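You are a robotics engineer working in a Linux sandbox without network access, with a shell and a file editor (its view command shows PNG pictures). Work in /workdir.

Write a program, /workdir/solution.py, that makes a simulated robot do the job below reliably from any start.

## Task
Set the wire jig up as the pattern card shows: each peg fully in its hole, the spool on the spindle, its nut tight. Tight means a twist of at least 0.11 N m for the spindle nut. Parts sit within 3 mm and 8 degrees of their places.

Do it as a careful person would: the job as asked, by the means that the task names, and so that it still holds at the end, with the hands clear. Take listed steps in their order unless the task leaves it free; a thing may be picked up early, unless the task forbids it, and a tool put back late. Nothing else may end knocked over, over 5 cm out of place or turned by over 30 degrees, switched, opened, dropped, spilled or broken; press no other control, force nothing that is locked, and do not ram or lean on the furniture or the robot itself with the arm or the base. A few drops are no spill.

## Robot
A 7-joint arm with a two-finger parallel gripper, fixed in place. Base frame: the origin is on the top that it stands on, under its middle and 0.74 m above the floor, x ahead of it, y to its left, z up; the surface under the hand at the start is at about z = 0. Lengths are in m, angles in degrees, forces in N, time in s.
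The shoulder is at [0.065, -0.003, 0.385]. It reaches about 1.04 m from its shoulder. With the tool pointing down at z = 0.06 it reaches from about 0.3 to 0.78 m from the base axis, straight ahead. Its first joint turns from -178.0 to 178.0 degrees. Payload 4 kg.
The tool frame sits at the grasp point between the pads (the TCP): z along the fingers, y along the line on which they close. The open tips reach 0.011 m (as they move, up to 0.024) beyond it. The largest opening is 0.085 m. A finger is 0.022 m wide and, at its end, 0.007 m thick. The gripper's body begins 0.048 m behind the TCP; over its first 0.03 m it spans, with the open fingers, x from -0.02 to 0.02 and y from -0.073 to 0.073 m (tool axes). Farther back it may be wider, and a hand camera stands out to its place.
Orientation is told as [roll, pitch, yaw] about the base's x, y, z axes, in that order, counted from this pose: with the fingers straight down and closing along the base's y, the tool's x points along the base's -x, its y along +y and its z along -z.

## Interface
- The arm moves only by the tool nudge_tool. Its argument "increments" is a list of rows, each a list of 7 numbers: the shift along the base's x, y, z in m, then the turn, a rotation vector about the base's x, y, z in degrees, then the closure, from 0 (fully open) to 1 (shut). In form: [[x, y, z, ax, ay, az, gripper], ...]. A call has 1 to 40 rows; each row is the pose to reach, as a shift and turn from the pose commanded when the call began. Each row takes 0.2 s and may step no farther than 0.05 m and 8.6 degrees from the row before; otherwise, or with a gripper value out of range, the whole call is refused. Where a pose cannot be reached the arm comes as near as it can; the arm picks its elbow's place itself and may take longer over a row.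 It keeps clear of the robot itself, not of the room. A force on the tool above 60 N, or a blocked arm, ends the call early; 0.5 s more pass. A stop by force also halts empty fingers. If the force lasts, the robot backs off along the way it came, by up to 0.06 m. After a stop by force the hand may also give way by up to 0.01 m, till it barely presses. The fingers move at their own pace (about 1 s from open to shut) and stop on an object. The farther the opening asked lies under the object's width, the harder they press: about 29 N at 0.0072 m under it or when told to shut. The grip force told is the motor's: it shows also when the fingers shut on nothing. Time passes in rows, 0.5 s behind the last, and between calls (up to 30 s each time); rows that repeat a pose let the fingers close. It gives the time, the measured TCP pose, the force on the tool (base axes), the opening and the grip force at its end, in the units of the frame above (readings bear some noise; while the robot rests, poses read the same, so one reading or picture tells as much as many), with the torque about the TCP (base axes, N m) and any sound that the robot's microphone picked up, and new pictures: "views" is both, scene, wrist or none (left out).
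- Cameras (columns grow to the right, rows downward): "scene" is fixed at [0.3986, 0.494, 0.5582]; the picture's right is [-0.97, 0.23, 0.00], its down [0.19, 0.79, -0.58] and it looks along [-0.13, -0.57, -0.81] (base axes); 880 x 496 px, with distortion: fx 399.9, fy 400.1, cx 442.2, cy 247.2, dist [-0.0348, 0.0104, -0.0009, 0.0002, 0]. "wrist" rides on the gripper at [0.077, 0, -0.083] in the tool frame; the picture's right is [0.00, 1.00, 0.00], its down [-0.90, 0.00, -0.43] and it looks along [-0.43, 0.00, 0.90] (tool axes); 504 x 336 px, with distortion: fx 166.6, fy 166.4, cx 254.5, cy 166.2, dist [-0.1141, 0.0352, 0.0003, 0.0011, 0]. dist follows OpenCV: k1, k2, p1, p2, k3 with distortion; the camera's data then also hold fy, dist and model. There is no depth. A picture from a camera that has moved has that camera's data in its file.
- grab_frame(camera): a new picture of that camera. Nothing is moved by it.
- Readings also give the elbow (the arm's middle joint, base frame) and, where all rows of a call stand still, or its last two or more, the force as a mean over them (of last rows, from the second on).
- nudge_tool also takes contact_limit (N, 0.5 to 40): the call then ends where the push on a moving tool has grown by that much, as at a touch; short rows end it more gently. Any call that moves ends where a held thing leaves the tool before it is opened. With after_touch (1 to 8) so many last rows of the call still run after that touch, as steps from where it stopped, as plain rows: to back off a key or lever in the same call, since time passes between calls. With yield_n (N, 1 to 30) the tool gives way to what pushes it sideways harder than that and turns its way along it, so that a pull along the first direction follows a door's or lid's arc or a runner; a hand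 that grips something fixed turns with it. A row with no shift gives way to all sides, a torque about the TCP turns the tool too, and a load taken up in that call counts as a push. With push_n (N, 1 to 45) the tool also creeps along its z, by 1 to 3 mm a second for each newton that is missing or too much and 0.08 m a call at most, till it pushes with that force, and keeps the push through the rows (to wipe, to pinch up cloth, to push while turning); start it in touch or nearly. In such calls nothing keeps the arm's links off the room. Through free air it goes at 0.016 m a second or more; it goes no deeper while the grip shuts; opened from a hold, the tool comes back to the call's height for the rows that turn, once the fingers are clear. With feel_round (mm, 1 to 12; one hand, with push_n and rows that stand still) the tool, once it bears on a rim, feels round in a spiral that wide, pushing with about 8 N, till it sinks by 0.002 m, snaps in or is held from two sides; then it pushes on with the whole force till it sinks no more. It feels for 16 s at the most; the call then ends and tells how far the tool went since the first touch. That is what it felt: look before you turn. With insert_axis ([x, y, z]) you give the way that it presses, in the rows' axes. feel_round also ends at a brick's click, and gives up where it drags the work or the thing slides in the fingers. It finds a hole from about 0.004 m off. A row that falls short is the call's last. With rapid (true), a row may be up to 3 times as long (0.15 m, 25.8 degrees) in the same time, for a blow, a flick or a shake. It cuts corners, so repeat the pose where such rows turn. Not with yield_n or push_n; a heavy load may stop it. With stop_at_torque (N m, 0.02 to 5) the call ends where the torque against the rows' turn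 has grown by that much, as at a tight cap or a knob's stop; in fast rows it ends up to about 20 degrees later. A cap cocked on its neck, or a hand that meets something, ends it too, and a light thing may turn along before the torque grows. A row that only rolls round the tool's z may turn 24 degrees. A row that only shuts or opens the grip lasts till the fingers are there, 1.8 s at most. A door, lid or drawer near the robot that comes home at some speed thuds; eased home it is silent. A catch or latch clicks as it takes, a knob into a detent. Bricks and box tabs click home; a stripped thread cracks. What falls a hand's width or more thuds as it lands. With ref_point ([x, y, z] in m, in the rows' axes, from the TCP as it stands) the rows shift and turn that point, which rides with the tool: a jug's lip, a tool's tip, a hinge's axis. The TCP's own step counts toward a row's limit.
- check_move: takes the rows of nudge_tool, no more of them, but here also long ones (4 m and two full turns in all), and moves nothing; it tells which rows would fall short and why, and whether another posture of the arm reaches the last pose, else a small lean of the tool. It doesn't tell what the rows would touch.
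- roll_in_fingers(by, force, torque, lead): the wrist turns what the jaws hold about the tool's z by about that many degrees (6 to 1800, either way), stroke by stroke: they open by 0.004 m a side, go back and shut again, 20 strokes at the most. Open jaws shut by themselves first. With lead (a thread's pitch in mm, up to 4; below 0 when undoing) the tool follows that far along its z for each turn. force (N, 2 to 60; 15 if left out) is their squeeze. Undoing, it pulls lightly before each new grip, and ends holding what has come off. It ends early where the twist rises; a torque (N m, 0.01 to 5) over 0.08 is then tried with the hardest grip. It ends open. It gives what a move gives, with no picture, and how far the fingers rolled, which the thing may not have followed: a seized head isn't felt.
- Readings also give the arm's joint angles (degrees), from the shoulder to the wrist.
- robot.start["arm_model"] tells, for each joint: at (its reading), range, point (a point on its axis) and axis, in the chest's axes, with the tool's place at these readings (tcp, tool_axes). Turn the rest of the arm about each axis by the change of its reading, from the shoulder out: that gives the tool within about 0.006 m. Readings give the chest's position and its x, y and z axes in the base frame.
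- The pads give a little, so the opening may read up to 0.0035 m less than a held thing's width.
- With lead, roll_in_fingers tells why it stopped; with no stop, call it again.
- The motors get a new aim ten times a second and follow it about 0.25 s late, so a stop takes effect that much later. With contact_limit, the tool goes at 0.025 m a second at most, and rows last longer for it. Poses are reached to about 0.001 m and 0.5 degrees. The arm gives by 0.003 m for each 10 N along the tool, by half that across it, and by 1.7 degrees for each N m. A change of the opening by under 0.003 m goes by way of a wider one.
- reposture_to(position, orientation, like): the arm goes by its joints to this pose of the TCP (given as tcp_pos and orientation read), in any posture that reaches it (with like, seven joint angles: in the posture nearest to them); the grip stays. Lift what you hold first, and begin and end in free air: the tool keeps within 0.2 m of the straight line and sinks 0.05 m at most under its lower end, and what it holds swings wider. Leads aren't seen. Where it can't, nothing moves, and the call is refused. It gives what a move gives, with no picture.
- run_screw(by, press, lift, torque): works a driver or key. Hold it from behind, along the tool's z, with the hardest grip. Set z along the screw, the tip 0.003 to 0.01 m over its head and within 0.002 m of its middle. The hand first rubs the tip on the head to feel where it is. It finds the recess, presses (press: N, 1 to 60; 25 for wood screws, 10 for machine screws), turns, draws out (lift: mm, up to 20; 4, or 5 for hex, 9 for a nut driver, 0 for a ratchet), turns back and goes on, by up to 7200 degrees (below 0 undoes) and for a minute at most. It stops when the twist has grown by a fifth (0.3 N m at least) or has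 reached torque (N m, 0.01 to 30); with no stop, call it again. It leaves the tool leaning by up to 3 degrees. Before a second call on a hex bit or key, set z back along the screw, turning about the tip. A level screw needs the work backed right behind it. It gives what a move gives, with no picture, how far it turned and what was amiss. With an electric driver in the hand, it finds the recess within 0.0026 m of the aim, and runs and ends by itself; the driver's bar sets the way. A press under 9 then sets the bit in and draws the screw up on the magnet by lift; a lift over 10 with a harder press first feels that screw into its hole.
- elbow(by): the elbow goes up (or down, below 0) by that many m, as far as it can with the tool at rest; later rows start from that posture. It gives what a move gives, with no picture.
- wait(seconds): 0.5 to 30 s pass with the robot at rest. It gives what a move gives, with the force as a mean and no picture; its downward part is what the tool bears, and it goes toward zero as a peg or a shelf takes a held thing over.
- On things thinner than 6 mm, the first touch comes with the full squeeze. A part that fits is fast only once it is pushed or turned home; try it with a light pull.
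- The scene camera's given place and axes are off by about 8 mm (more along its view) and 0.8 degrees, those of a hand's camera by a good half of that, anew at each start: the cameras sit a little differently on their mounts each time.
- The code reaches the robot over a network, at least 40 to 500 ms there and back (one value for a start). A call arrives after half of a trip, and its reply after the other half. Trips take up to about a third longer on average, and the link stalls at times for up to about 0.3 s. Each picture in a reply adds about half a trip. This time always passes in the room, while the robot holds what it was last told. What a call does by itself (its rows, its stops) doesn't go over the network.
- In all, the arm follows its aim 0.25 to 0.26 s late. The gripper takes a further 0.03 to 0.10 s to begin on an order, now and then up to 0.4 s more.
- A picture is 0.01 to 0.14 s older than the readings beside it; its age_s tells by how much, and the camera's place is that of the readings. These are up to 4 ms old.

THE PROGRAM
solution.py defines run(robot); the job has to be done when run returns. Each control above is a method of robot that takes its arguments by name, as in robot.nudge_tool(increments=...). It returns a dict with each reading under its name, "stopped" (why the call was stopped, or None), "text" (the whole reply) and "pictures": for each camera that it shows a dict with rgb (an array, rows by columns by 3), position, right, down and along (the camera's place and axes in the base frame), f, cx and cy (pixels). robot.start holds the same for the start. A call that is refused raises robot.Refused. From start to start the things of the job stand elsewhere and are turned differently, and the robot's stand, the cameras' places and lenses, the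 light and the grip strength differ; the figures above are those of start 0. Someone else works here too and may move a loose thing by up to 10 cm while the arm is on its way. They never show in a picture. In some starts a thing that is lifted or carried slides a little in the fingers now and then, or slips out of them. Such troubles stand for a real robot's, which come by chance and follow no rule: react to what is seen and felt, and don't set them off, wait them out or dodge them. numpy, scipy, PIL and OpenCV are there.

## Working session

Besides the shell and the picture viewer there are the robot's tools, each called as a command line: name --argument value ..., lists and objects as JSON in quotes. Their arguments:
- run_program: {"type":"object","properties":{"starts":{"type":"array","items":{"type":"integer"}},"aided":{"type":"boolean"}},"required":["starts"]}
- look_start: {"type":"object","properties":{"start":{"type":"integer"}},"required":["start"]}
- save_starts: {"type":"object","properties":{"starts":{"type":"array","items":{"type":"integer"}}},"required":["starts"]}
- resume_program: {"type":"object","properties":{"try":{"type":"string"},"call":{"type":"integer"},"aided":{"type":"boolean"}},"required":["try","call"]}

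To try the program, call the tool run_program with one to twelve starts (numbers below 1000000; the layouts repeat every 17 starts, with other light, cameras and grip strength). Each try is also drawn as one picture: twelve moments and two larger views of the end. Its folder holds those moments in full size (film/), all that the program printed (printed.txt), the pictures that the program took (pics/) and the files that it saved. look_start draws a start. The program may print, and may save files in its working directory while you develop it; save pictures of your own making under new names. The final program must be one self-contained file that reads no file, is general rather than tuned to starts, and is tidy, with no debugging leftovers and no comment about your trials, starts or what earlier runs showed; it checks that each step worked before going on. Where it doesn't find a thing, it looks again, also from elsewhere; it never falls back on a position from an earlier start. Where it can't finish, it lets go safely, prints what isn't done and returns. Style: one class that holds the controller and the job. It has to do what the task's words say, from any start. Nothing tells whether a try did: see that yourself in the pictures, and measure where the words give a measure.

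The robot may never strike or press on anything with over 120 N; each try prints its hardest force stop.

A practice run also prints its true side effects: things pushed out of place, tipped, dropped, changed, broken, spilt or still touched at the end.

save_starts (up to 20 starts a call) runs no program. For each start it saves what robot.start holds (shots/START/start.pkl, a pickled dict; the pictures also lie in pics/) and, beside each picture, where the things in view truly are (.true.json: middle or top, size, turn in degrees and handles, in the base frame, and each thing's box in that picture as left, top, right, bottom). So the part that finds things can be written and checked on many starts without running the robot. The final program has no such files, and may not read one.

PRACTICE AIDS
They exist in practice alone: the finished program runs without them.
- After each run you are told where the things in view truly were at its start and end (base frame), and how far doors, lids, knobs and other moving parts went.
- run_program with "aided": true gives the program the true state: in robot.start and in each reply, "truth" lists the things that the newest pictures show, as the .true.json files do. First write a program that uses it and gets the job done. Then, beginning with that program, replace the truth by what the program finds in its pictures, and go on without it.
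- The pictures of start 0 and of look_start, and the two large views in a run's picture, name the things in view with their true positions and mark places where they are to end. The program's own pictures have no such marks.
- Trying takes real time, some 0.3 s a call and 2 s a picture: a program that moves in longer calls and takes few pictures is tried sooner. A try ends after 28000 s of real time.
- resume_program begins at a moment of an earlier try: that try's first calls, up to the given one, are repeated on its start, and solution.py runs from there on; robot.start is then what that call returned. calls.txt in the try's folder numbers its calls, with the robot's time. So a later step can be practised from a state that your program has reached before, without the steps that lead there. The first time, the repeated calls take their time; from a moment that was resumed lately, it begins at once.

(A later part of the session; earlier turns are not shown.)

```bash
cd /workdir; cat src/p0_head.py src/p1_geometry.py src/p2_scene.py
```

```text
"""Sets the wire jig up as its pattern card shows: pegs, spool and thumb nut.

The hand camera is calibrated on the jig's holes. Each part is measured from several sides just
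before it is picked, stood up in the hand if it lies or leans, and felt into its place.
Lengths are in m, angles in degrees, forces in N.
"""
from functools import lru_cache
from itertools import chain, islice, product
from types import SimpleNamespace as Record

import cv2
import numpy as np
from scipy import ndimage
from scipy.optimize import least_squares
from scipy.spatial.transform import Rotation

UP = np.array([0.0, 0.0, 1.0])
TOOL_DOWN = np.diag([-1.0, 1.0, -1.0])
WIDE = 0.0853                                   # the fingers' full opening
PAD_HALF, PAD_LENGTH = 0.011, 0.0375
LINK_RADIUS = 0.075                             # of the upper arm and forearm, with a margin
HIGH = 0.38                                     # a height at which the hand clears everything
CAMERA = np.array([0.077, 0.0, -0.083])         # the hand camera in the tool frame

# A part is a stack of rods (radius, from, to) along its axis, which points down once it is fitted.
PIN = (0.0023, 0.010, 0.021)
SHAPES = {
    "large former": [(0.014, -0.010, 0.010), PIN],
    "medium former": [(0.010, -0.010, 0.010), PIN],
    "brass peg": [(0.006, -0.010, 0.010), PIN],
    "spool": [(0.027, -0.011, 0.011)],
    "nut": [(0.0125, -0.005, 0.005), (0.007, 0.005, 0.009)],
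}
SIDE_GAP = 0.005                                # between each open finger and a part
PITCHES = sorted({sign * pitch for sign in (1, -1)                     # of a part between the pads
                  for pitch in (0, 10, 20, 30, 40, 45, 50, 55, 70, 90, 110, 125, 130, 135, 140, 150)})
PAINT = {"large former": 0, "spool": 0, "medium former": 1, "brass peg": 2, "nut": 2}     # white, blue, brass
RIM = 12                                        # points compared along each edge of an outline
PEGS = ("large former", "medium former", "brass peg")

# The jig's frame: the middle hole on the plate's top, x from column A to G, y from row 7 to 1.
CELLS = [(column, row) for column in range(7) for row in range(7)]
GRID = np.array([[column - 3, 3 - row, 0.0] for column, row in CELLS])
JIG_PITCH, PLATE_HALF, JIG_HEIGHT = 0.020, 0.080, 0.022
SPINDLE = np.array([0.115, 0.020, -0.012])      # its foot
SPINDLE_LENGTH = 0.036
NUT_TORQUE, NUT_LEAD = 0.17, 1.0                # N m; mm a turn

# The parts board's frame: its middle on the table, with the rails towards -x.
BOARD_HALF, BOARD_TOP, RAIL_TOP = np.array([0.290, 0.095]), 0.012, 0.026
WALLS = (0.68, 0.44)                            # the room's corner, in which the bench stands
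RAILS = [((-0.277, y - 0.0115), (-0.107, y + 0.0115)) for y in (-0.052, 0.0, 0.052)]

# The card's frame: the middle dot of its drawing, x to the right, y up its face.
CARD_PITCH, CARD_LEAN, CARD_MIDDLE = 0.0318, 30.0, 0.1185
CARD_LOW, CARD_HIGH = np.array([-0.144, -0.132]), np.array([0.276, 0.167])


# ---------------------------------------------------------------- geometry

def dot(a, b):
    return np.einsum("...i,...i->...", a, b)[..., None]


def unit(v):
    return v / np.maximum(np.sqrt(dot(v, v)), 1e-12)


def turn(vector):
    """The rotation matrix of a rotation vector."""
    return cv2.Rodrigues(np.radians(np.asarray(vector, float)))[0]


def turn_between(start, end):
    """The rotation vector that takes one orientation to another."""
    return Rotation.from_matrix(end @ np.swapaxes(start, -1, -2)).as_rotvec(degrees=True)


def angle(a, b):
    return np.degrees(np.arccos(np.clip(np.sum(unit(a) * unit(b), axis=-1), -1, 1)))


def swing(a, b):
    """The shortest rotation that takes direction a to direction b."""
    return turn(unit(np.cross(a, b)) * angle(a, b))


def axes_along(z):
    """Some right-handed axes whose third one is z."""
    x = unit(np.cross(np.where(np.abs(z[..., 2:]) < 0.9, UP, [1.0, 0, 0]), z))
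    return np.stack([x, np.cross(z, x), z], axis=-1)


def frame(p, R):
    return Record(p=np.array(p, float), R=np.array(R, float))


def to_world(pose, points):
    return np.asarray(points) @ pose.R.T + pose.p


def to_local(pose, points):
    return (np.asarray(points) - pose.p) @ pose.R


def mesh(*ranges):
    """All combinations of the given coordinates, one point a row."""
    return np.stack(np.meshgrid(*ranges, indexing="ij"), axis=-1).reshape(-1, len(ranges))


def box(pose, low, high, margin=0.0):
    low, high = np.array(low), np.array(high)
    return Record(p=to_world(pose, (low + high) / 2), R=pose.R, half=(high - low) / 2, round=False,
                  margin=margin)


def rod(origin, axis, radius, start, end, margin=0.0):
    return Record(p=origin + axis * (start + end) / 2, R=axes_along(axis), round=True, margin=margin,
                  half=np.array([radius, radius, (end - start) / 2]))


def width_of(kind):
    return 2 * SHAPES[kind][0][0]


def part_solids(part, margin=0.0):
    return [rod(part.p, part.axis, *piece, margin) for piece in SHAPES[part.kind]]


def gap_to(solid, points):
    """The signed distance of points from a box or rod."""
    local = solid.R.T @ (points.reshape(-1, 3) - solid.p).T
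    if solid.round:
        local = np.stack([np.sqrt(local[0] ** 2 + local[1] ** 2), local[2]])
    excess = np.abs(local) - solid.half[-len(local):, None]
    gap = np.sqrt(np.sum(np.maximum(excess, 0) ** 2, axis=0)) + np.minimum(excess.max(axis=0), 0)
    return gap.reshape(points.shape[:-1])


def clearance(points, solids, far=0.03):
    """The least distance, up to `far`, of a set of points from the table and the solids' margins."""
    low, high = points.min(axis=0), points.max(axis=0)
    least = min(far, low[2])
    for solid in solids:
        extent = np.abs(solid.R) @ solid.half + max(least + solid.margin, 0)
        if np.all(solid.p + extent > low) and np.all(solid.p - extent < high):
            least = min(least, gap_to(solid, points).min() - solid.margin)
    return least


def hidden(eye, points, solids):
    """Which points lie behind one of the boxes as seen from eye."""
    blocked = np.zeros(points.shape[:-1], bool)
    for solid in solids:
        start = to_local(solid, eye)
        step = to_local(solid, points) - start + 1e-12
        a, b = (-solid.half - start) / step, (solid.half - start) / step
        enter, leave = np.minimum(a, b).max(axis=-1), np.maximum(a, b).min(axis=-1)
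        blocked |= (enter < leave) & (enter < 0.995) & (leave > 0)
    return blocked


def raised(pose, shift):
    return frame(pose.p + shift, pose.R)


def rows_needed(start, end, step=0.042, twist=7.2):
    return max(np.linalg.norm(end.p - start.p) / step, np.linalg.norm(turn_between(start.R, end.R)) / twist, 1e-6)


def between(start, end, *limits):
    """Evenly spaced poses after start and up to end, no farther apart than the limits."""
    count, twist = np.ceil(rows_needed(start, end, *limits)), turn_between(start.R, end.R)
    return [frame(start.p + (end.p - start.p) * k, turn(twist * k) @ start.R) for k in np.arange(1, count + 1) / count]


def skin(low, high, spacing):
    """Points on the faces of an axis-parallel box."""
    points = mesh(*[np.linspace(a, b, int(np.ceil((b - a) / spacing)) + 1) for a, b in zip(low, high)])
    return points[np.any(np.isclose(points, low) | np.isclose(points, high), axis=1)]


def tube(radius, start, end, spacing):
    """Points on the side of a rod along z."""
    around = np.linspace(0, 2 * np.pi, max(8, int(2 * np.pi * radius / spacing)), endpoint=False)
    a, z = mesh(around, np.linspace(start, end, int((end - start) / spacing) + 2)).T
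    return np.c_[radius * np.cos(a), radius * np.sin(a), z]


def part_points(part):
    points = np.vstack([tube(*piece, 0.004) for piece in SHAPES[part.kind]])
    return to_world(frame(part.p, axes_along(part.axis)), points)


def fingertip(opening):
    """How far the tips reach beyond the TCP: the fingers swing on links."""
    return np.sqrt(0.057 ** 2 - (opening / 2 - 0.005) ** 2) - 0.0328


@lru_cache(maxsize=None)
def hand_pieces(opening):
    """Convex pieces of the fingers and of the rest of the hand, as points in the tool frame."""
    tip, y = fingertip(opening), opening / 2
    finger = [skin((-PAD_HALF, y, tip - PAD_LENGTH), (PAD_HALF, y + 0.007, tip), 0.0037),
              skin((-0.008, y + 0.007, tip - PAD_LENGTH), (0.008, y + 0.013, tip - 0.005), 0.006),
              skin((-0.015, y, tip - 0.056), (0.015, y + 0.028, tip - 0.038), 0.008),
              skin((-0.019, y / 2 + 0.003, tip - 0.078), (0.019, min(y + 0.044, 0.074), tip - 0.054), 0.01)]
    body = [skin((-0.020, -0.074, -0.100), (0.020, 0.074, -0.050), 0.012),
            skin((0.062, -0.016, -0.118), (0.095, 0.016, -0.082), 0.009),
            skin((-0.057, -0.016, -0.125), (-0.030, 0.016, -0.084), 0.009),
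            skin((0.030, -0.048, -0.172), (0.082, 0.048, -0.136), 0.018),
            tube(0.039, -0.200, -0.100, 0.016), tube(0.052, -0.360, -0.215, 0.03)]
    return finger + [piece * [1, -1, 1] for piece in finger], body


@lru_cache(maxsize=None)
def hand_points(opening):
    fingers, body = hand_pieces(opening)
    return np.vstack(fingers), np.vstack(body)


def jig_solids(jig):
    foot = to_world(jig, SPINDLE)
    return [box(jig, (-PLATE_HALF, -PLATE_HALF, -0.012), (PLATE_HALF, PLATE_HALF, 0)),
            box(jig, (-0.083, -0.083, -JIG_HEIGHT), (0.150, 0.083, -0.012)),
            rod(foot, jig.R[:, 2], 0.0045, 0, SPINDLE_LENGTH)]


def board_solids(board):
    return [box(board, (*-BOARD_HALF, 0), (*BOARD_HALF, BOARD_TOP))] + [
        box(board, (*low, BOARD_TOP), (*high, RAIL_TOP)) for low, high in RAILS]


def wall_solids(board):
    return [box(board, (WALLS[0], -2, -1), (2, 2, 2)), box(board, (-2, WALLS[1], -1), (2, 2, 2))]


def card_solid(card):
    return box(card, (*CARD_LOW, -0.2), (*CARD_HIGH, 0), margin=0.004)


def stand_solids():
    base = frame(np.zeros(3), np.eye(3))
    return [box(base, (-0.09, -0.145, 0), (0.13, 0.22, 0.105), margin=0.01),
            rod(np.array([0.06, 0, 0]), UP, 0.05, 0, 0.45, margin=0.02),
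            rod(np.array([-0.055, 0.15, 0]), UP, 0.03, 0, 1.0, margin=0.02)]


# ---------------------------------------------------------------- cameras

def make_view(picture, mount=np.zeros(9), opening=None):
    """A picture with its camera model. `mount` corrects the camera's place, turn and lens."""
    u, _, vt = np.linalg.svd(np.array([picture["right"], picture["down"], picture["along"]]).T)
    view = Record(rgb=np.asarray(picture["rgb"], np.float32), told=frame(picture["position"], u @ vt),
                  lens=np.array([picture["f"], picture.get("fy", picture["f"]), picture["cx"], picture["cy"]]),
                  dist=np.array(picture.get("dist", np.zeros(5)), float), opening=opening, maps={})
    remount(view, mount)
    view.free = np.ones(view.rgb.shape[:2], np.float32)
    if opening is not None:
        view.free -= hand_mask(view, round(opening, 3))
    return view


def remount(view, mount):
    view.p, view.R = to_world(view.told, mount[:3]), view.told.R @ turn(mount[3:6])
    view.focal, view.centre = view.lens[:2] * (1 + mount[6]), view.lens[2:] + mount[7:9]
    return view


def project(view, points):
    """The pixels at which points appear; those far out of sight land far outside the picture."""
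    p, R = view.p.astype(points.dtype), view.R.astype(points.dtype)
    x, y, depth = R.T @ (points.reshape(-1, 3) - p).T
    x, y = (np.clip(across / np.maximum(depth, 1e-4), -5, 5) for across in (x, y))
    k1, k2, p1, p2, k3, fx, fy, cx, cy = np.r_[view.dist, view.focal, view.centre].tolist()
    r2 = x * x + y * y
    k = 1 + r2 * (k1 + r2 * (k2 + r2 * k3)) + 2 * (p1 * y + p2 * x)
    return np.stack([(x * k + p2 * r2) * fx + cx, (y * k + p1 * r2) * fy + cy], axis=-1).reshape(*points.shape[:-1], 2)


def hand_mask(view, opening):
    """Where the hand covers its own camera's picture, with a margin."""
    tilt = np.radians(25.5)
    mounted = np.array([[0, -np.cos(tilt), -np.sin(tilt)], [1, 0, 0], [0, -np.sin(tilt), np.cos(tilt)]])
    camera = Record(p=CAMERA, R=mounted, dist=view.dist, focal=view.lens[:2], centre=view.lens[2:])
    shift = to_local(view.told, view.p)
    camera.p, camera.R = CAMERA + mounted @ shift, mounted @ view.told.R.T @ view.R
    fingers, body = hand_pieces(opening)
    mask = np.zeros(view.rgb.shape[:2], np.uint8)
    for piece in fingers + body[:1]:
        pixels = np.clip(project(camera, piece), -2000, 2000).astype(np.int32)
        cv2.fillConvexPoly(mask, cv2.convexHull(pixels), 1)
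    return cv2.dilate(mask, np.ones((7, 7), np.uint8))


def sample(image, pixels):
    """An image's values at any array of pixel positions; zero outside of it."""
    flat = pixels.reshape(-1, 2).astype(np.float32)
    padded = np.vstack([flat, np.zeros((-len(flat) % 512, 2), np.float32)]).reshape(-1, 512, 2)
    values = cv2.remap(image, padded, None, cv2.INTER_LINEAR, borderMode=cv2.BORDER_CONSTANT)
    return values.reshape(-1, *image.shape[2:])[:len(flat)].reshape(*pixels.shape[:-1], *image.shape[2:])


def sheet(pose, low, high, step):
    """A grid of points in a frame's x-y plane, indexed [x, y]."""
    x, y = (np.arange(a, b + step / 2, step) for a, b in zip(low, high))
    return to_world(pose, mesh(x, y, [0.0])).reshape(len(x), len(y), 3)


# ---------------------------------------------------------------- finding the fixed things

def ramp(values, low, high):
    return np.clip((values - low) / (high - low), 0, 1).astype(np.float32)


def tones(view):
    """Each pixel's log brightness, its green against red, and its green against blue."""
    if "tones" not in view.maps:
        red, green, blue = np.moveaxis(np.log(cv2.GaussianBlur(view.rgb, (0, 0), 0.6) + 4), 2, 0)
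        view.maps["tones"] = np.dstack([green, green - red, green - blue])
    return view.maps["tones"]


def overlay(views, points, measure, solids=()):
    """The mean of a measure of the pictures at points in space, and how many pictures show each."""
    total = count = np.zeros(points.shape[:-1], np.float32)
    for view in views:
        pixels = project(view, points)
        seen = sample(view.free, pixels) * ~hidden(view.p, points, solids)
        total, count = total + seen * sample(measure(view), pixels), count + seen
    return (total / np.maximum(count, 0.5)).astype(np.float32), count


def best_placing(layers, pose, points, size, turns):
    """Slides and turns stencils over maps of a frame's sheet; gives the best score and its frame."""
    step = np.linalg.norm(points[1, 0] - points[0, 0])
    span = np.arange(-int(size / step), int(size / step) + 1, dtype=np.float32) * step
    offsets = mesh(span, span).reshape(len(span), len(span), 2)
    best = -np.inf, None
    for spin in (turn(degrees * UP) for degrees in turns):
        local = offsets @ spin[:2, :2].astype(np.float32)
        score = sum(cv2.filter2D(values, -1, stencil(local).astype(np.float32), borderType=cv2.BORDER_CONSTANT)
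                    for values, stencil in layers) * step ** 2
        if score.max() > best[0]:
            best = score.max(), frame(points[np.unravel_index(score.argmax(), score.shape)], pose.R @ spin)
    return best


def inside(points, low, high, blur=0.003):
    """One within a rectangle and zero outside of it, with a soft edge."""
    (left, front), (right, back), x, y = low, high, points[..., 0], points[..., 1]
    depth = np.minimum(np.minimum(x - left, right - x), np.minimum(y - front, back - y))
    return ramp(depth, -blur / 2, blur / 2)


def felt(view):
    """One on the board's green felt, a little below zero on wood."""
    _, against_red, against_blue = np.moveaxis(tones(view), 2, 0)
    return (ramp(against_red, 0.08, 0.2) * ramp(against_blue, -0.05, 0.05)
            - 0.3 * ramp(-against_red, -0.03, 0.05) * ramp(against_blue, 0.2, 0.3))


def find_board(views, near=None):
    """The parts board's frame, from anywhere on the bench or close to an earlier guess; or None."""
    def stencil(points):
        rails = sum(inside(points, low, high) for low, high in RAILS)
        return 2 * (inside(points, 0.003 - BOARD_HALF, BOARD_HALF - 0.003) - rails) - inside(
            points, -0.03 - BOARD_HALF, BOARD_HALF + 0.03)

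    searches = [(0.002, 0.35, np.arange(-3, 3.1, 0.3))]
    if near is None:
        near, searches = frame([0.45, 0, 0], np.eye(3)), [(0.008, 0.8, range(0, 360, 3))] + searches
    near = frame(near.p + UP * BOARD_TOP, near.R)
    for step, size, turns in searches:
        points = sheet(near, (-size, -size), (size, size), step)
        score, near = best_placing([(overlay(views, points, felt)[0], stencil)], near, points, 0.345, turns)
    return frame(near.p * [1, 1, 0], near.R) if score > 0.025 else None


def neutral(view):
    """One on white, grey and black; zero on wood, felt, brass and blue."""
    _, against_red, against_blue = np.moveaxis(tones(view), 2, 0)
    return ramp(-np.abs(against_red + 0.02), -0.2, -0.12) * ramp(-np.abs(against_blue - 0.05), -0.25, -0.17)


def dots(brightness, step, size):
    """How much darker than all around them the spots of up to the given size are, in a rectified map."""
    width = int(size / step) | 1
    closed = cv2.morphologyEx(brightness, cv2.MORPH_CLOSE, cv2.getStructuringElement(cv2.MORPH_ELLIPSE, (width, width)))
    return closed - brightness


def lattice(points, pitch, blur):
    """A stencil of seven by seven dots, with a ring around each that cancels it."""
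    nearest = np.clip(np.round(points[..., :2] / pitch), -3, 3) * pitch
    spread = np.sum((points[..., :2] - nearest) ** 2, axis=-1) / (2 * blur ** 2)
    return np.exp(-spread) - 0.25 * np.exp(-spread / 4)


def measure_dots(view, pose, pitch, size, solids=()):
    """The lattice places (in the pose's frame) whose dots show plainly, and the pixels of their middles."""
    step = pitch / 40
    around = sheet(frame(np.zeros(3), np.eye(3)), (-14 * step,) * 2, (14 * step,) * 2, step)
    radius = np.linalg.norm(around, axis=-1)
    places, pixels = [], []
    for place in GRID * pitch:
        middle = place
        for _ in range(3):
            patch = project(view, to_world(pose, middle + around))
            level = sample(tones(view)[..., 0], patch)
            rim = (radius > 1.15 * size) & (radius < 1.45 * size)
            slope = np.linalg.lstsq(np.c_[around[rim][:, :2], np.ones(rim.sum())], level[rim], rcond=None)[0]
            dark = around[..., :2] @ slope[:2] + slope[2] - level
            depth = dark[radius < size].max()
            weight = np.maximum(dark - 0.3 * depth, 0) * (radius < 1.15 * size) + 1e-9
            middle = middle + np.tensordot(weight, around, 2) / weight.sum()
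        if (depth > 0.12 and dark[rim].std() < 0.2 * depth and sample(view.free, patch).min() > 0.99
                and np.linalg.norm(middle - place) < 0.3 * pitch and not hidden(view.p, to_world(pose, middle), solids)):
            places.append(place)
            pixels.append(project(view, to_world(pose, middle)))
    return np.array(places).reshape(-1, 3), np.array(pixels).reshape(-1, 2)


def nudged(pose, change):
    return frame(to_world(pose, change[:3]), pose.R @ turn(change[3:6]))


def fit_dots(sightings, pose, mount=None):
    """Fits a frame, and the camera's mount if one is given, to (view, places, pixels) sightings.

    Returns the frame, the mount and each sighting's median miss in pixels.
    """
    scale = np.array([1e-3] * 3 + [0.3] * 3 + [1e-3] * 3 + [0.3] * 3 + [0.003, 0.5, 0.5])

    def misses(x):
        x = x * scale[:len(x)]
        return [project(view if mount is None else remount(view, x[6:]), to_world(nudged(pose, x), places)) - pixels
                for view, places, pixels in sightings]

    start = np.zeros(6) if mount is None else np.r_[np.zeros(6), mount] / scale
    x = least_squares(lambda x: np.r_[np.vstack(misses(x)).ravel(), 0.03 * x[6:], 0.01 * x[:6]], start,
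                      loss="soft_l1", f_scale=0.3).x
    errors = [np.median(np.linalg.norm(miss, axis=1)) for miss in misses(x)]
    x *= scale[:len(x)]
    return nudged(pose, x), x[6:], errors


def find_jig(view, near, reach, turns, solids=()):
    """The jig's frame and the sighting of its holes in one picture, searching round a guess; or None."""
    def plate(points):
        return 2 * inside(points, -half, half) - inside(points, -half - 0.015, half + 0.015)

    def tab(points):
        return inside(points, (0.085, -0.07), (0.14, 0.07))

    pose, half = near, np.full(2, PLATE_HALF)
    for step, span, spins in ((0.004, reach, turns), (0.0015, 0.025, np.arange(-5, 5.1, 1))):
        points = sheet(pose, (-0.16 - span,) * 2, (0.16 + span,) * 2, step)
        grey, seen = overlay([view], points, neutral, solids)
        level = sample(tones(view)[..., 0], project(view, points))
        light = ramp(level - np.median(tones(view)[..., 0][view.free > 0]), -0.75, -0.55)
        layers = [(grey * light - 0.5 * (1 - grey * light) * seen.astype(np.float32), plate), (grey * (1 - light), tab)]
        if step < 0.002:
            holes = np.minimum(dots(level, step, 0.011), 0.4) * cv2.erode(seen.astype(np.float32), np.ones((7, 7)))
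            layers.append((150 * holes, lambda local: lattice(local, JIG_PITCH, 0.0022)))
        pose = best_placing(layers, pose, points, 0.175, spins)[1]
    for _ in range(2):
        sighting = (view, *measure_dots(view, pose, JIG_PITCH, 0.0045, solids))
        if len(sighting[1]) < 14:
            return None
        pose, _, errors = fit_dots([sighting], pose)
    return (pose, sighting) if errors[0] < 0.5 and angle(pose.R[:, 2], UP) < 20 else None


def card_frame(board, x, y, yaw):
    return frame(to_world(board, [x, y, CARD_MIDDLE]), board.R @ turn(yaw * UP) @ turn([90 - CARD_LEAN, 0, 0]))


def find_card(view, board):
    """The frame of the card, which leans behind the board, from the dots of its drawing; or None."""
    level = tones(view)[..., 0]
    ring = [np.roll(level, (round(4 * np.sin(a)), round(4 * np.cos(a))), (0, 1)) for a in np.arange(12) * np.pi / 6]
    spots = cv2.GaussianBlur(np.clip(np.min(ring, axis=0) - level, 0, 0.3) * view.free, (0, 0), 1.2)
    shifts, best = np.arange(-0.22, 0.12, 0.003), (-1, None)
    for y, yaw in product(np.arange(0.14, 0.33, 0.003), np.arange(-24, 25, 1.5)):
        poses = card_frame(board, 0, y, yaw)
        points = to_world(poses, GRID * CARD_PITCH) + shifts[:, None, None] * board.R[:, 0]
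        score = np.sqrt(sample(spots, project(view, points))).sum(axis=1)
        best = max(best, (score.max(), (shifts[score.argmax()], y, yaw)))
    pose = card_frame(board, *best[1])
    for _ in range(2):
        sighting = (view, *measure_dots(view, pose, CARD_PITCH, 0.0065))
        if len(sighting[1]) < 18:
            return None
        pose, _, errors = fit_dots([sighting], pose)
    return pose if errors[0] < 0.5 and abs(angle(pose.R[:, 1], UP) - CARD_LEAN) < 6 else None


def read_card(views, card):
    """The kind of peg that the drawing's discs ask for in each cell, or None if it isn't all legible."""
    middle = tube(0.001, 0, 0, 0.001)
    ring = tube(0.009, 0, 0, 0.003)
    between = np.array([[x, y, 0] for x, y in product((-0.5, 0.5), repeat=2)]) * CARD_PITCH
    panel = to_world(card, (GRID[:, None] * CARD_PITCH + between).reshape(-1, 3))
    pattern = {}
    for cell, place in zip(CELLS, GRID * CARD_PITCH):
        showing = [view for view in views if sample(view.free, project(view, to_world(card, place + ring))).min() > 0.99]
        if not showing:
            return None
        view = showing[-1]
        paper = np.median(sample(tones(view), project(view, panel))[sample(view.free, project(view, panel)) > 0.99], axis=0)
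        inner, outer = (np.median(sample(tones(view), project(view, to_world(card, place + points))), axis=0) - paper
                        for points in (middle, ring))
        if inner[2] < -0.3:
            pattern[cell] = "medium former"
        elif inner[2] > 0.3 and outer[2] > 0.12:
            pattern[cell] = "brass peg"
        elif inner[0] > outer[0] - 0.07:
            pattern[cell] = "large former"
    large = np.array([cell for cell, kind in pattern.items() if kind == "large former"]).reshape(-1, 2)
    crowded = any(np.abs(large - cell).sum(axis=1).tolist().count(1) for cell in pattern)
    return pattern if pattern and not crowded else None
```

```bash
cd /workdir; cat src/p3_parts.py src/p4_grips.py
```

```text
# ---------------------------------------------------------------- finding the loose parts

def paints(view):
    """How white, blue, brassy and steely each pixel is, judged against the bench's wood."""
    if "paints" not in view.maps:
        tone = tones(view)
        woody = (np.abs(tone[..., 2] - 0.43) < 0.17) & (np.abs(tone[..., 1] + 0.12) < 0.14) & (view.free > 0)
        wood = np.median(tone[woody], axis=0) if woody.sum() > 500 else np.array([5.1, -0.12, 0.43])
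        light, against_red, against_blue = np.moveaxis(tone - wood, 2, 0)
        blue = ramp(-against_blue, 0.55, 0.8)
        steel = ramp(-against_blue, 0.08, 0.22) * ramp(-against_red, -0.36, -0.26) * (1 - blue)
        white = (steel * ramp(against_blue, -0.65, -0.5) * ramp(light, -1.2, -0.8)
                 * (1 - cv2.dilate(blue, np.ones((5, 5)))))
        view.maps["paints"] = np.dstack([white, blue, ramp(against_blue, 0.08, 0.3) * ramp(light, -2.0, -1.0), steel])
    return view.maps["paints"]


def sight_lines(view, every):
    """The direction in which every so manieth pixel looks."""
    height, width = view.free.shape
    pixels = mesh(np.arange(0.0, height, every), np.arange(0.0, width, every))[:, ::-1] + (every - 1) / 2
    flat = cv2.undistortPoints(((pixels - view.centre) / view.focal)[:, None], np.eye(3), view.dist)[:, 0]
    return unit(np.c_[flat, np.ones(len(flat))] @ view.R.T).reshape(-(-height // every), -1, 3)


def backdrop_free(view, solids):
    """One where the picture shows neither the hand nor one of the solids."""
    rays = sight_lines(view, 2)
    covered = hidden(view.p, view.p + rays * view.p[2] / np.maximum(-rays[..., 2:], 0.1), solids).astype(np.uint8)
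    covered = cv2.dilate(covered, np.ones((3, 3), np.uint8))
    return view.free * (1 - cv2.resize(covered, view.free.shape[::-1], interpolation=cv2.INTER_NEAREST))


def disc_mean(values, radius):
    span = np.arange(-int(radius) - 1, int(radius) + 2)
    disc = ramp(radius - np.hypot(*np.meshgrid(span, span)), -0.5, 0.5)
    return cv2.filter2D(values, -1, disc / disc.sum())


def spot_parts(views, pose, low, high, backdrops, blockers):
    """Rough sightings of parts over a patch of the bench, by the colours on which the pictures agree."""
    step, heights = 0.002, np.arange(0.006, 0.042, 0.004)
    ground = sheet(pose, low, high, step)
    images = [np.dstack([paints(view)[..., :3], np.ones_like(view.free)]) * backdrop_free(view, backdrops)[..., None]
              for view in views]
    scores = {kind: [] for kind in SHAPES}
    for height in heights:
        points = ground + UP * height
        total = sum(sample(image, project(view, points))
                    * np.minimum((0.3 / np.linalg.norm(points - view.p, axis=-1, keepdims=True)) ** 2, 2).astype(np.float32)
                    for view, image in zip(views, images))
        colours = total[..., :3] / (total[..., 3:] + 0.3)
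        vacant = np.all([gap_to(solid, points) > 0.002 for solid in blockers], axis=0)
        for kind, layers in scores.items():
            radius, paint = SHAPES[kind][0][0] / step, np.ascontiguousarray(colours[..., PAINT[kind]])
            near, far = radius + 1.5, radius + 4.5
            around = (disc_mean(paint, far) * far ** 2 - disc_mean(paint, near) * near ** 2) / (far ** 2 - near ** 2)
            layers.append((disc_mean(paint, radius * 0.95) - around) * vacant)
    sightings, found = [], []
    for kind, score in scores.items():
        best, level = np.max(score, axis=0), np.argmax(score, axis=0)
        peaks = np.argwhere((best == ndimage.maximum_filter(best, 5)) & (best > 0.22))
        sightings += [Record(kind=kind, p=ground[x, y] + UP * heights[level[x, y]], axis=-UP, margin=0.011,
                             score=best[x, y]) for x, y in peaks]
    for part in sorted(sightings, key=lambda part: -part.score):
        radius = SHAPES[part.kind][0][0]
        discs = [project(view, to_world(frame(part.p, axes_along(unit(part.p - view.p))), tube(radius, 0, 0, 0.002)))
                 for view in views]
        left = sum(sample(image, 0.6 * disc + 0.4 * disc.mean(axis=0)).mean(axis=0) for image, disc in zip(images, discs))
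        if left[PAINT[part.kind]] > 0.2 * (left[3] + 0.3) and not any(overlap(part, other) for other in found):
            found.append(part)
            for image, disc in zip(images, discs):
                grown = disc + (disc - disc.mean(axis=0)) * 0.006 / radius
                claimed = cv2.fillConvexPoly(np.zeros(image.shape[:2], np.uint8), grown.clip(-999, 1999).astype(np.int32), 1)
                image[claimed > 0, :3] = 0
    return found


def overlap(part, other):
    return np.linalg.norm((part.p - other.p)[:2]) < 0.8 * (SHAPES[part.kind][0][0] + SHAPES[other.kind][0][0]) + 0.002


def outline(piece, eye, middles, axes):
    """A rod's edges as seen from eye, for many poses: points, outward normals and lengths.

    They come as the near face's far rim, its near rim, the far face's near rim, and the two sides.
    """
    radius, start, end = piece
    middles, half = (middles + axes * (start + end) / 2)[:, None], (end - start) / 2
    ray = unit(middles - eye)
    away = axes[:, None] * np.sign(dot(ray, axes[:, None]) + 1e-12)
    side = unit(np.cross(away, ray + 1e-9))
    back, arc = np.cross(side, away), np.float32((np.arange(RIM) + 0.5) * np.pi / RIM)[:, None]
    rim = np.cos(arc) * side + np.sin(arc) * back
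    normal = np.cross(np.cos(arc) * back - np.sin(arc) * side, ray)
    length = np.sqrt(dot(normal, normal))[..., 0] * radius * np.pi / RIM
    normal = unit(normal) * np.sign(dot(normal, rim))
    flank = np.resize(np.float32([1, -1]), (RIM, 1)) * side
    height = arc * 2 / np.pi - 1
    points = [radius * rim - half * away, -radius * rim - half * away, half * away - radius * rim,
              radius * flank + half * height * away]
    lengths = [length] * 3 + [np.broadcast_to(dot(ray, back)[..., 0] * 4 * half / RIM, length.shape)]
    return (middles[:, None] + np.stack(points, axis=1), np.stack([normal, -normal, -normal, flank], axis=1),
            np.stack(lengths, axis=1))


def likeness(kind, views, middles, axes):
    """How well each of many poses of a part explains the edges and colours in the pictures."""
    head, total = SHAPES[kind][0], 0.0
    framed = np.float32([1, 1, 1, 0] if kind == "spool" else [1, 0, 1, 1])[:, None]
    sharp = np.float32([1, 1, 1, 0] if kind == "spool" else [1, 0.6, 1, 1])[:, None]
    middles, axes = np.float32(middles), np.float32(axes)
    for view in views:
        def edges(piece):
            points, normals, lengths = outline(piece, np.float32(view.p), middles, axes)
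            pixels = project(view, points)
            outward = project(view, points + 0.0008 * normals) - pixels
            step = sample(view.cues, pixels - outward) - sample(view.cues, pixels + outward)
            change = np.sqrt(dot(step[..., :3], step[..., :3]))[..., 0]
            return points, pixels, outward, lengths * sample(view.free, pixels), change / (change + 0.25), step[..., 3]

        _, pixels, outward, lengths, edge, colour = edges(head)
        colour += sample(view.paint, pixels - 3 * outward) - sample(view.paint, pixels + 3 * outward)
        score = np.sum(lengths * (sharp * (edge - 0.15) + 0.4 * framed * colour * sample(view.plain, pixels)), axis=(1, 2))
        for piece in SHAPES[kind][1:]:
            points, pixels, outward, lengths, edge, _ = edges(piece)
            ray = unit(points - np.float32(view.p))
            beyond, slope = dot(points - middles[:, None, None], axes[:, None, None]), dot(ray, axes[:, None, None])
            crossing = points - ray * (beyond - head[2]) / np.maximum(slope, 1e-3) - (middles + axes * head[2])[:, None, None]
            shown = np.where(slope > 0, ramp(np.sqrt(dot(crossing, crossing)) - head[0], 0, 0.001), 1)[..., 0]
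            shown *= ~hidden(view.p, middles + axes * (piece[1] + piece[2]) / 2, view.screens)[:, None, None]
            if piece is PIN:
                lit = ramp(axes[:, 2], -0.4, -0.1)[:, None, None]
                edge -= 0.6 * lit * (1 - sample(view.steel, pixels - 2 * outward))
            score += np.sum((lengths * shown * (edge - 0.2))[:, [0, 2, 3]], axis=(1, 2))
        total = total + score
    return total / (len(views) * (2 * np.pi * head[0] + 2 * (head[2] - head[1])))


def resting_gap(kind, middles, axes, supports):
    """How far each of many poses of a part hovers over (or, below zero, sinks into) what could bear it."""
    rims = np.vstack([tube(radius, start, end, max(radius / 2, 0.005)) for radius, start, end in SHAPES[kind]])
    points = middles[:, None] + rims @ np.swapaxes(axes_along(axes), 1, 2)
    return np.min([points[..., 2]] + [gap_to(solid, points) for solid in supports], axis=(0, 2))


def climb(score, middles, axes, shifts, tilts, rounds, keep, random):
    """Improves many poses by shrinking random steps, dropping the worse ones as it goes."""
    values = score(middles, axes)
    for k in range(rounds):
        order = np.argsort(-values)[:max(keep, int(len(values) * 0.8))]
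        middles, axes, values = middles[order], axes[order], values[order]
        tries, shrink = max(2, 160 // len(values)), 0.07 ** (k / rounds)
        noise = random.normal(size=(2, tries, len(values), 3)) * random.uniform(0, 1.5, (2, tries, len(values), 1)) * shrink
        moved, turned = middles + noise[0] * shifts, unit(axes + noise[1] * tilts)
        trial = score(moved.reshape(-1, 3), turned.reshape(-1, 3)).reshape(tries, -1)
        pick = trial.argmax(axis=0), np.arange(len(values))
        better = (trial[pick] > values)[:, None]
        middles, axes = np.where(better, moved[pick], middles), np.where(better, turned[pick], axes)
        values = np.maximum(values, trial[pick])
    return values.max(), middles[values.argmax()], axes[values.argmax()]


def prepare(views, kind, backdrops, screens):
    for view in views:
        view.paint, view.steel = paints(view)[..., PAINT[kind]].copy(), paints(view)[..., 3].copy()
        view.cues = np.dstack([tones(view) * np.float32([0.6, 1.2, 1.0]), view.paint])
        view.plain, view.screens = backdrop_free(view, backdrops), screens


def fit_part(guess, views, supports, backdrops):
    """A part's pose from close pictures. It is taken to stand or lie flat where that fits as well."""
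    kind, random = guess.kind, np.random.default_rng(0)
    supports = [solid for solid in supports if gap_to(solid, guess.p) < 0.045]
    prepare(views, kind, backdrops, [solid for solid in supports if not solid.round])

    def score(middles, axes):
        gap = resting_gap(kind, middles, axes, supports)
        return likeness(kind, views, middles, axes) - 40 * np.maximum(np.abs(gap) - 0.0015, 0)

    axes = unit(random.normal(size=(400, 3)))
    best = climb(score, guess.p + random.normal(size=axes.shape) * 0.003, axes, 0.003, 0.3, 24, 6, random)
    radius, top, bottom = SHAPES[kind][0][0], -SHAPES[kind][0][1], SHAPES[kind][-1][2]
    floors = {0.0} | {round(solid.p[2] + solid.half[2], 4) for solid in supports if not solid.round and solid.R[2, 2] > 0.9999}
    level = np.array([1.0, 1.0, 0.0])
    options = [best, climb(score, np.tile(best[1], (12, 1)), np.tile(-best[2], (12, 1)), 0.001, 0.1, 8, 3, random)]
    for floor, (height, axis) in product(floors, ((bottom, -UP), (top, UP), (radius, None))):
        if abs(floor + height - best[1][2]) < 0.008:
            middles = best[1] * level + UP * (floor + height) + random.normal(size=(24, 3)) * level * 0.002
            axes = unit(random.normal(size=(24, 3)) * level) if axis is None else np.tile(axis, (24, 1))
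            value, *pose = climb(score, middles, axes, 0.002 * level, 0.3 * level * (axis is None), 12, 3, random)
            options.append((value * 1.08, *pose))
    value, middle, axis = max(options, key=lambda option: option[0])
    if kind == "spool":
        axis = axis * -np.sign(axis[2] + 1e-9)
    return Record(kind=kind, p=middle, axis=axis, margin=0.0015, score=value)


def seen_at(part, views, backdrops):
    """How well pictures show a part at, or within a little of, its supposed pose."""
    prepare(views, part.kind, backdrops, [])
    middles = part.p + mesh(*[np.arange(-0.002, 0.0021, 0.001)] * 3)
    return likeness(part.kind, views, middles, np.tile(part.axis, (len(middles), 1))).max()


# ---------------------------------------------------------------- places and grips

def make_slots(pattern):
    """Where each part belongs, in the jig's frame and in the order of work.

    A part bears on the rim `entry` above its place and, once in, comes to rest `rest` above it.
    The fingers have room down to `floor` below its middle, and may leave it `spare` short of home.
    """
    def slot(name, kind, place, entry, floor, rest=0.0, spare=0.0):
        return Record(name=name, kind=kind, place=np.array(place), entry=entry, floor=floor, rest=rest, spare=spare,
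                      lying=False, filled=False)

    cells = sorted(pattern, key=lambda cell: np.hypot(cell[0] - 3, cell[1] - 3))
    return [slot(f"{pattern[column, row]} in {'ABCDEFG'[column]}{row + 1}", pattern[column, row],
                 [(column - 3) * JIG_PITCH, (3 - row) * JIG_PITCH, 0.010], 0.011, 0.010, spare=0.005)
            for column, row in cells] + [
        slot("spool on the spindle", "spool", SPINDLE + UP * 0.011, SPINDLE_LENGTH, 0.011),
        slot("nut tight on the spindle", "nut", SPINDLE + UP * 0.0325, 0.0125, 0.0065, rest=0.0065)]


def pitch_of(axis):
    """The angle by which an axis in the tool frame leans from the fingers towards the camera."""
    return np.degrees(np.arctan2(axis[0], axis[2]))


def grip_for(part, R, skew=0.0):
    """A part as the fingers would hold it at an orientation, once they have turned it by `skew` on the table.

    They hold it by its sides or, if its axis lies along their closing line, by its ends.
    """
    axis, pieces = turn(skew * UP) @ part.axis @ R, SHAPES[part.kind]
    by_ends = abs(axis[1]) > 0.7
    axis = unit(axis * ([0, 1, 0] if by_ends else [1, 0, 1]))
    p = -axis * (pieces[0][1] + pieces[-1][2]) / 2 * by_ends
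    span = np.abs((part_points(part) - part.p) @ R[:, 1] + p[1]).max()
    return Record(kind=part.kind, p=p, axis=axis, down=-UP @ R, by_ends=by_ends, opening=2 * (span + SIDE_GAP),
                  width=pieces[-1][2] - pieces[0][1] if by_ends else width_of(part.kind))


def lean_for(grip, spot):
    """How far the hand must lean about its closing line to set a gripped part down at a spot."""
    if grip.by_ends:
        return -pitch_of(grip.down) if spot.lying else 90.0
    return np.sign(grip.axis[0] + 1e-9) * 90 * spot.lying - pitch_of(grip.axis)


def overreach(grip, middles, spot):
    """How much too far down the fingertips reach when a part, held at these places, is home."""
    down = turn([0, -lean_for(grip, spot), 0])[:, 2]
    return PAD_HALF * abs(down[0]) + fingertip(grip.width) * down[2] - middles @ down - spot.floor + 0.002


def best_place(grip, part, R, spot, solids):
    """The merit and the place (in the tool frame) at which a part sits best between the pads; or None."""
    _, start, end = SHAPES[part.kind][0]
    tip = fingertip(grip.width)
    across = [0.0] if spot.rest else np.arange(-0.015, 0.0151, 0.001)
    middles = grip.p + mesh(across, [0.0], tip + np.arange(-0.018, 0.006, 0.001))
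    line = middles[:, None] + np.linspace(start, end, 21)[:, None] * grip.axis
    depth = np.minimum(PAD_HALF - np.abs(line[..., 0]), tip - line[..., 2])
    hold = (end - start) * ramp(depth, 0.002 * grip.by_ends, 0.005).mean(axis=1) / (1 + 2 * grip.by_ends)
    short = overreach(grip, middles, spot)
    usable = (hold > 0.0018) & (short <= spot.spare + 0.001 * spot.lying)
    if not usable.any():
        return None
    middles, hold, short, y = middles[usable], hold[usable], short[usable], grip.opening / 2 + 0.007
    ends = np.vstack([skin((-PAD_HALF, grip.width / 2, tip - 0.012), (PAD_HALF, y, tip), 0.006),
                      skin((-0.008, y, tip - 0.02), (0.008, y + 0.006, tip - 0.005), 0.008)])
    points = part.p + (np.vstack([ends, ends * [1, -1, 1]]) - middles[:, None]) @ R.T
    gap = np.min([points[..., 2]] + [gap_to(solid, points) - solid.margin for solid in solids], axis=(0, 2))
    merit = (np.minimum(hold, 0.7 * (end - start)) + np.minimum(gap, 0.002) + 0.3 * np.minimum(gap, 0.006)
             - 0.3 * np.maximum(short, 0) - 0.15 * np.abs(middles[:, 0]))
    merit = np.where(gap > 0.001, merit, -np.inf)
    return (1000 * merit.max(), middles[merit.argmax()]) if gap.max() > 0.001 else None


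def fits(pose, opening, solids):
    """The clearance of the hand at an opening; its body counts as a little larger."""
    fingers, body = hand_points(round(opening, 3))
    return min(clearance(to_world(pose, fingers), solids), clearance(to_world(pose, body), solids) - 0.004)


def hand_turns(part, awkward):
    """Yields (orientation, skew) of the hand round a part; for an awkward one also skewed and by its ends."""
    tilt = angle(part.axis, -UP)
    for skew in (0, 15, -15, 30, -30) if awkward and abs(tilt - 90) < 15 else (0,):
        axes = axes_along(turn(skew * UP) @ part.axis)
        for roll in np.arange(0, 360, 7.5 if 20 < tilt < 160 else 15):
            rolled = axes @ turn(roll * UP)
            turns = [turn([0, pitch, 0]) for pitch in PITCHES] + [turn([90, 0, 0]), turn([-90, 0, 0])] * (awkward and abs(skew) < 20)
            yield from ((rolled @ R, skew) for R in turns if angle((rolled @ R)[:, 2], -UP) < 62)
```

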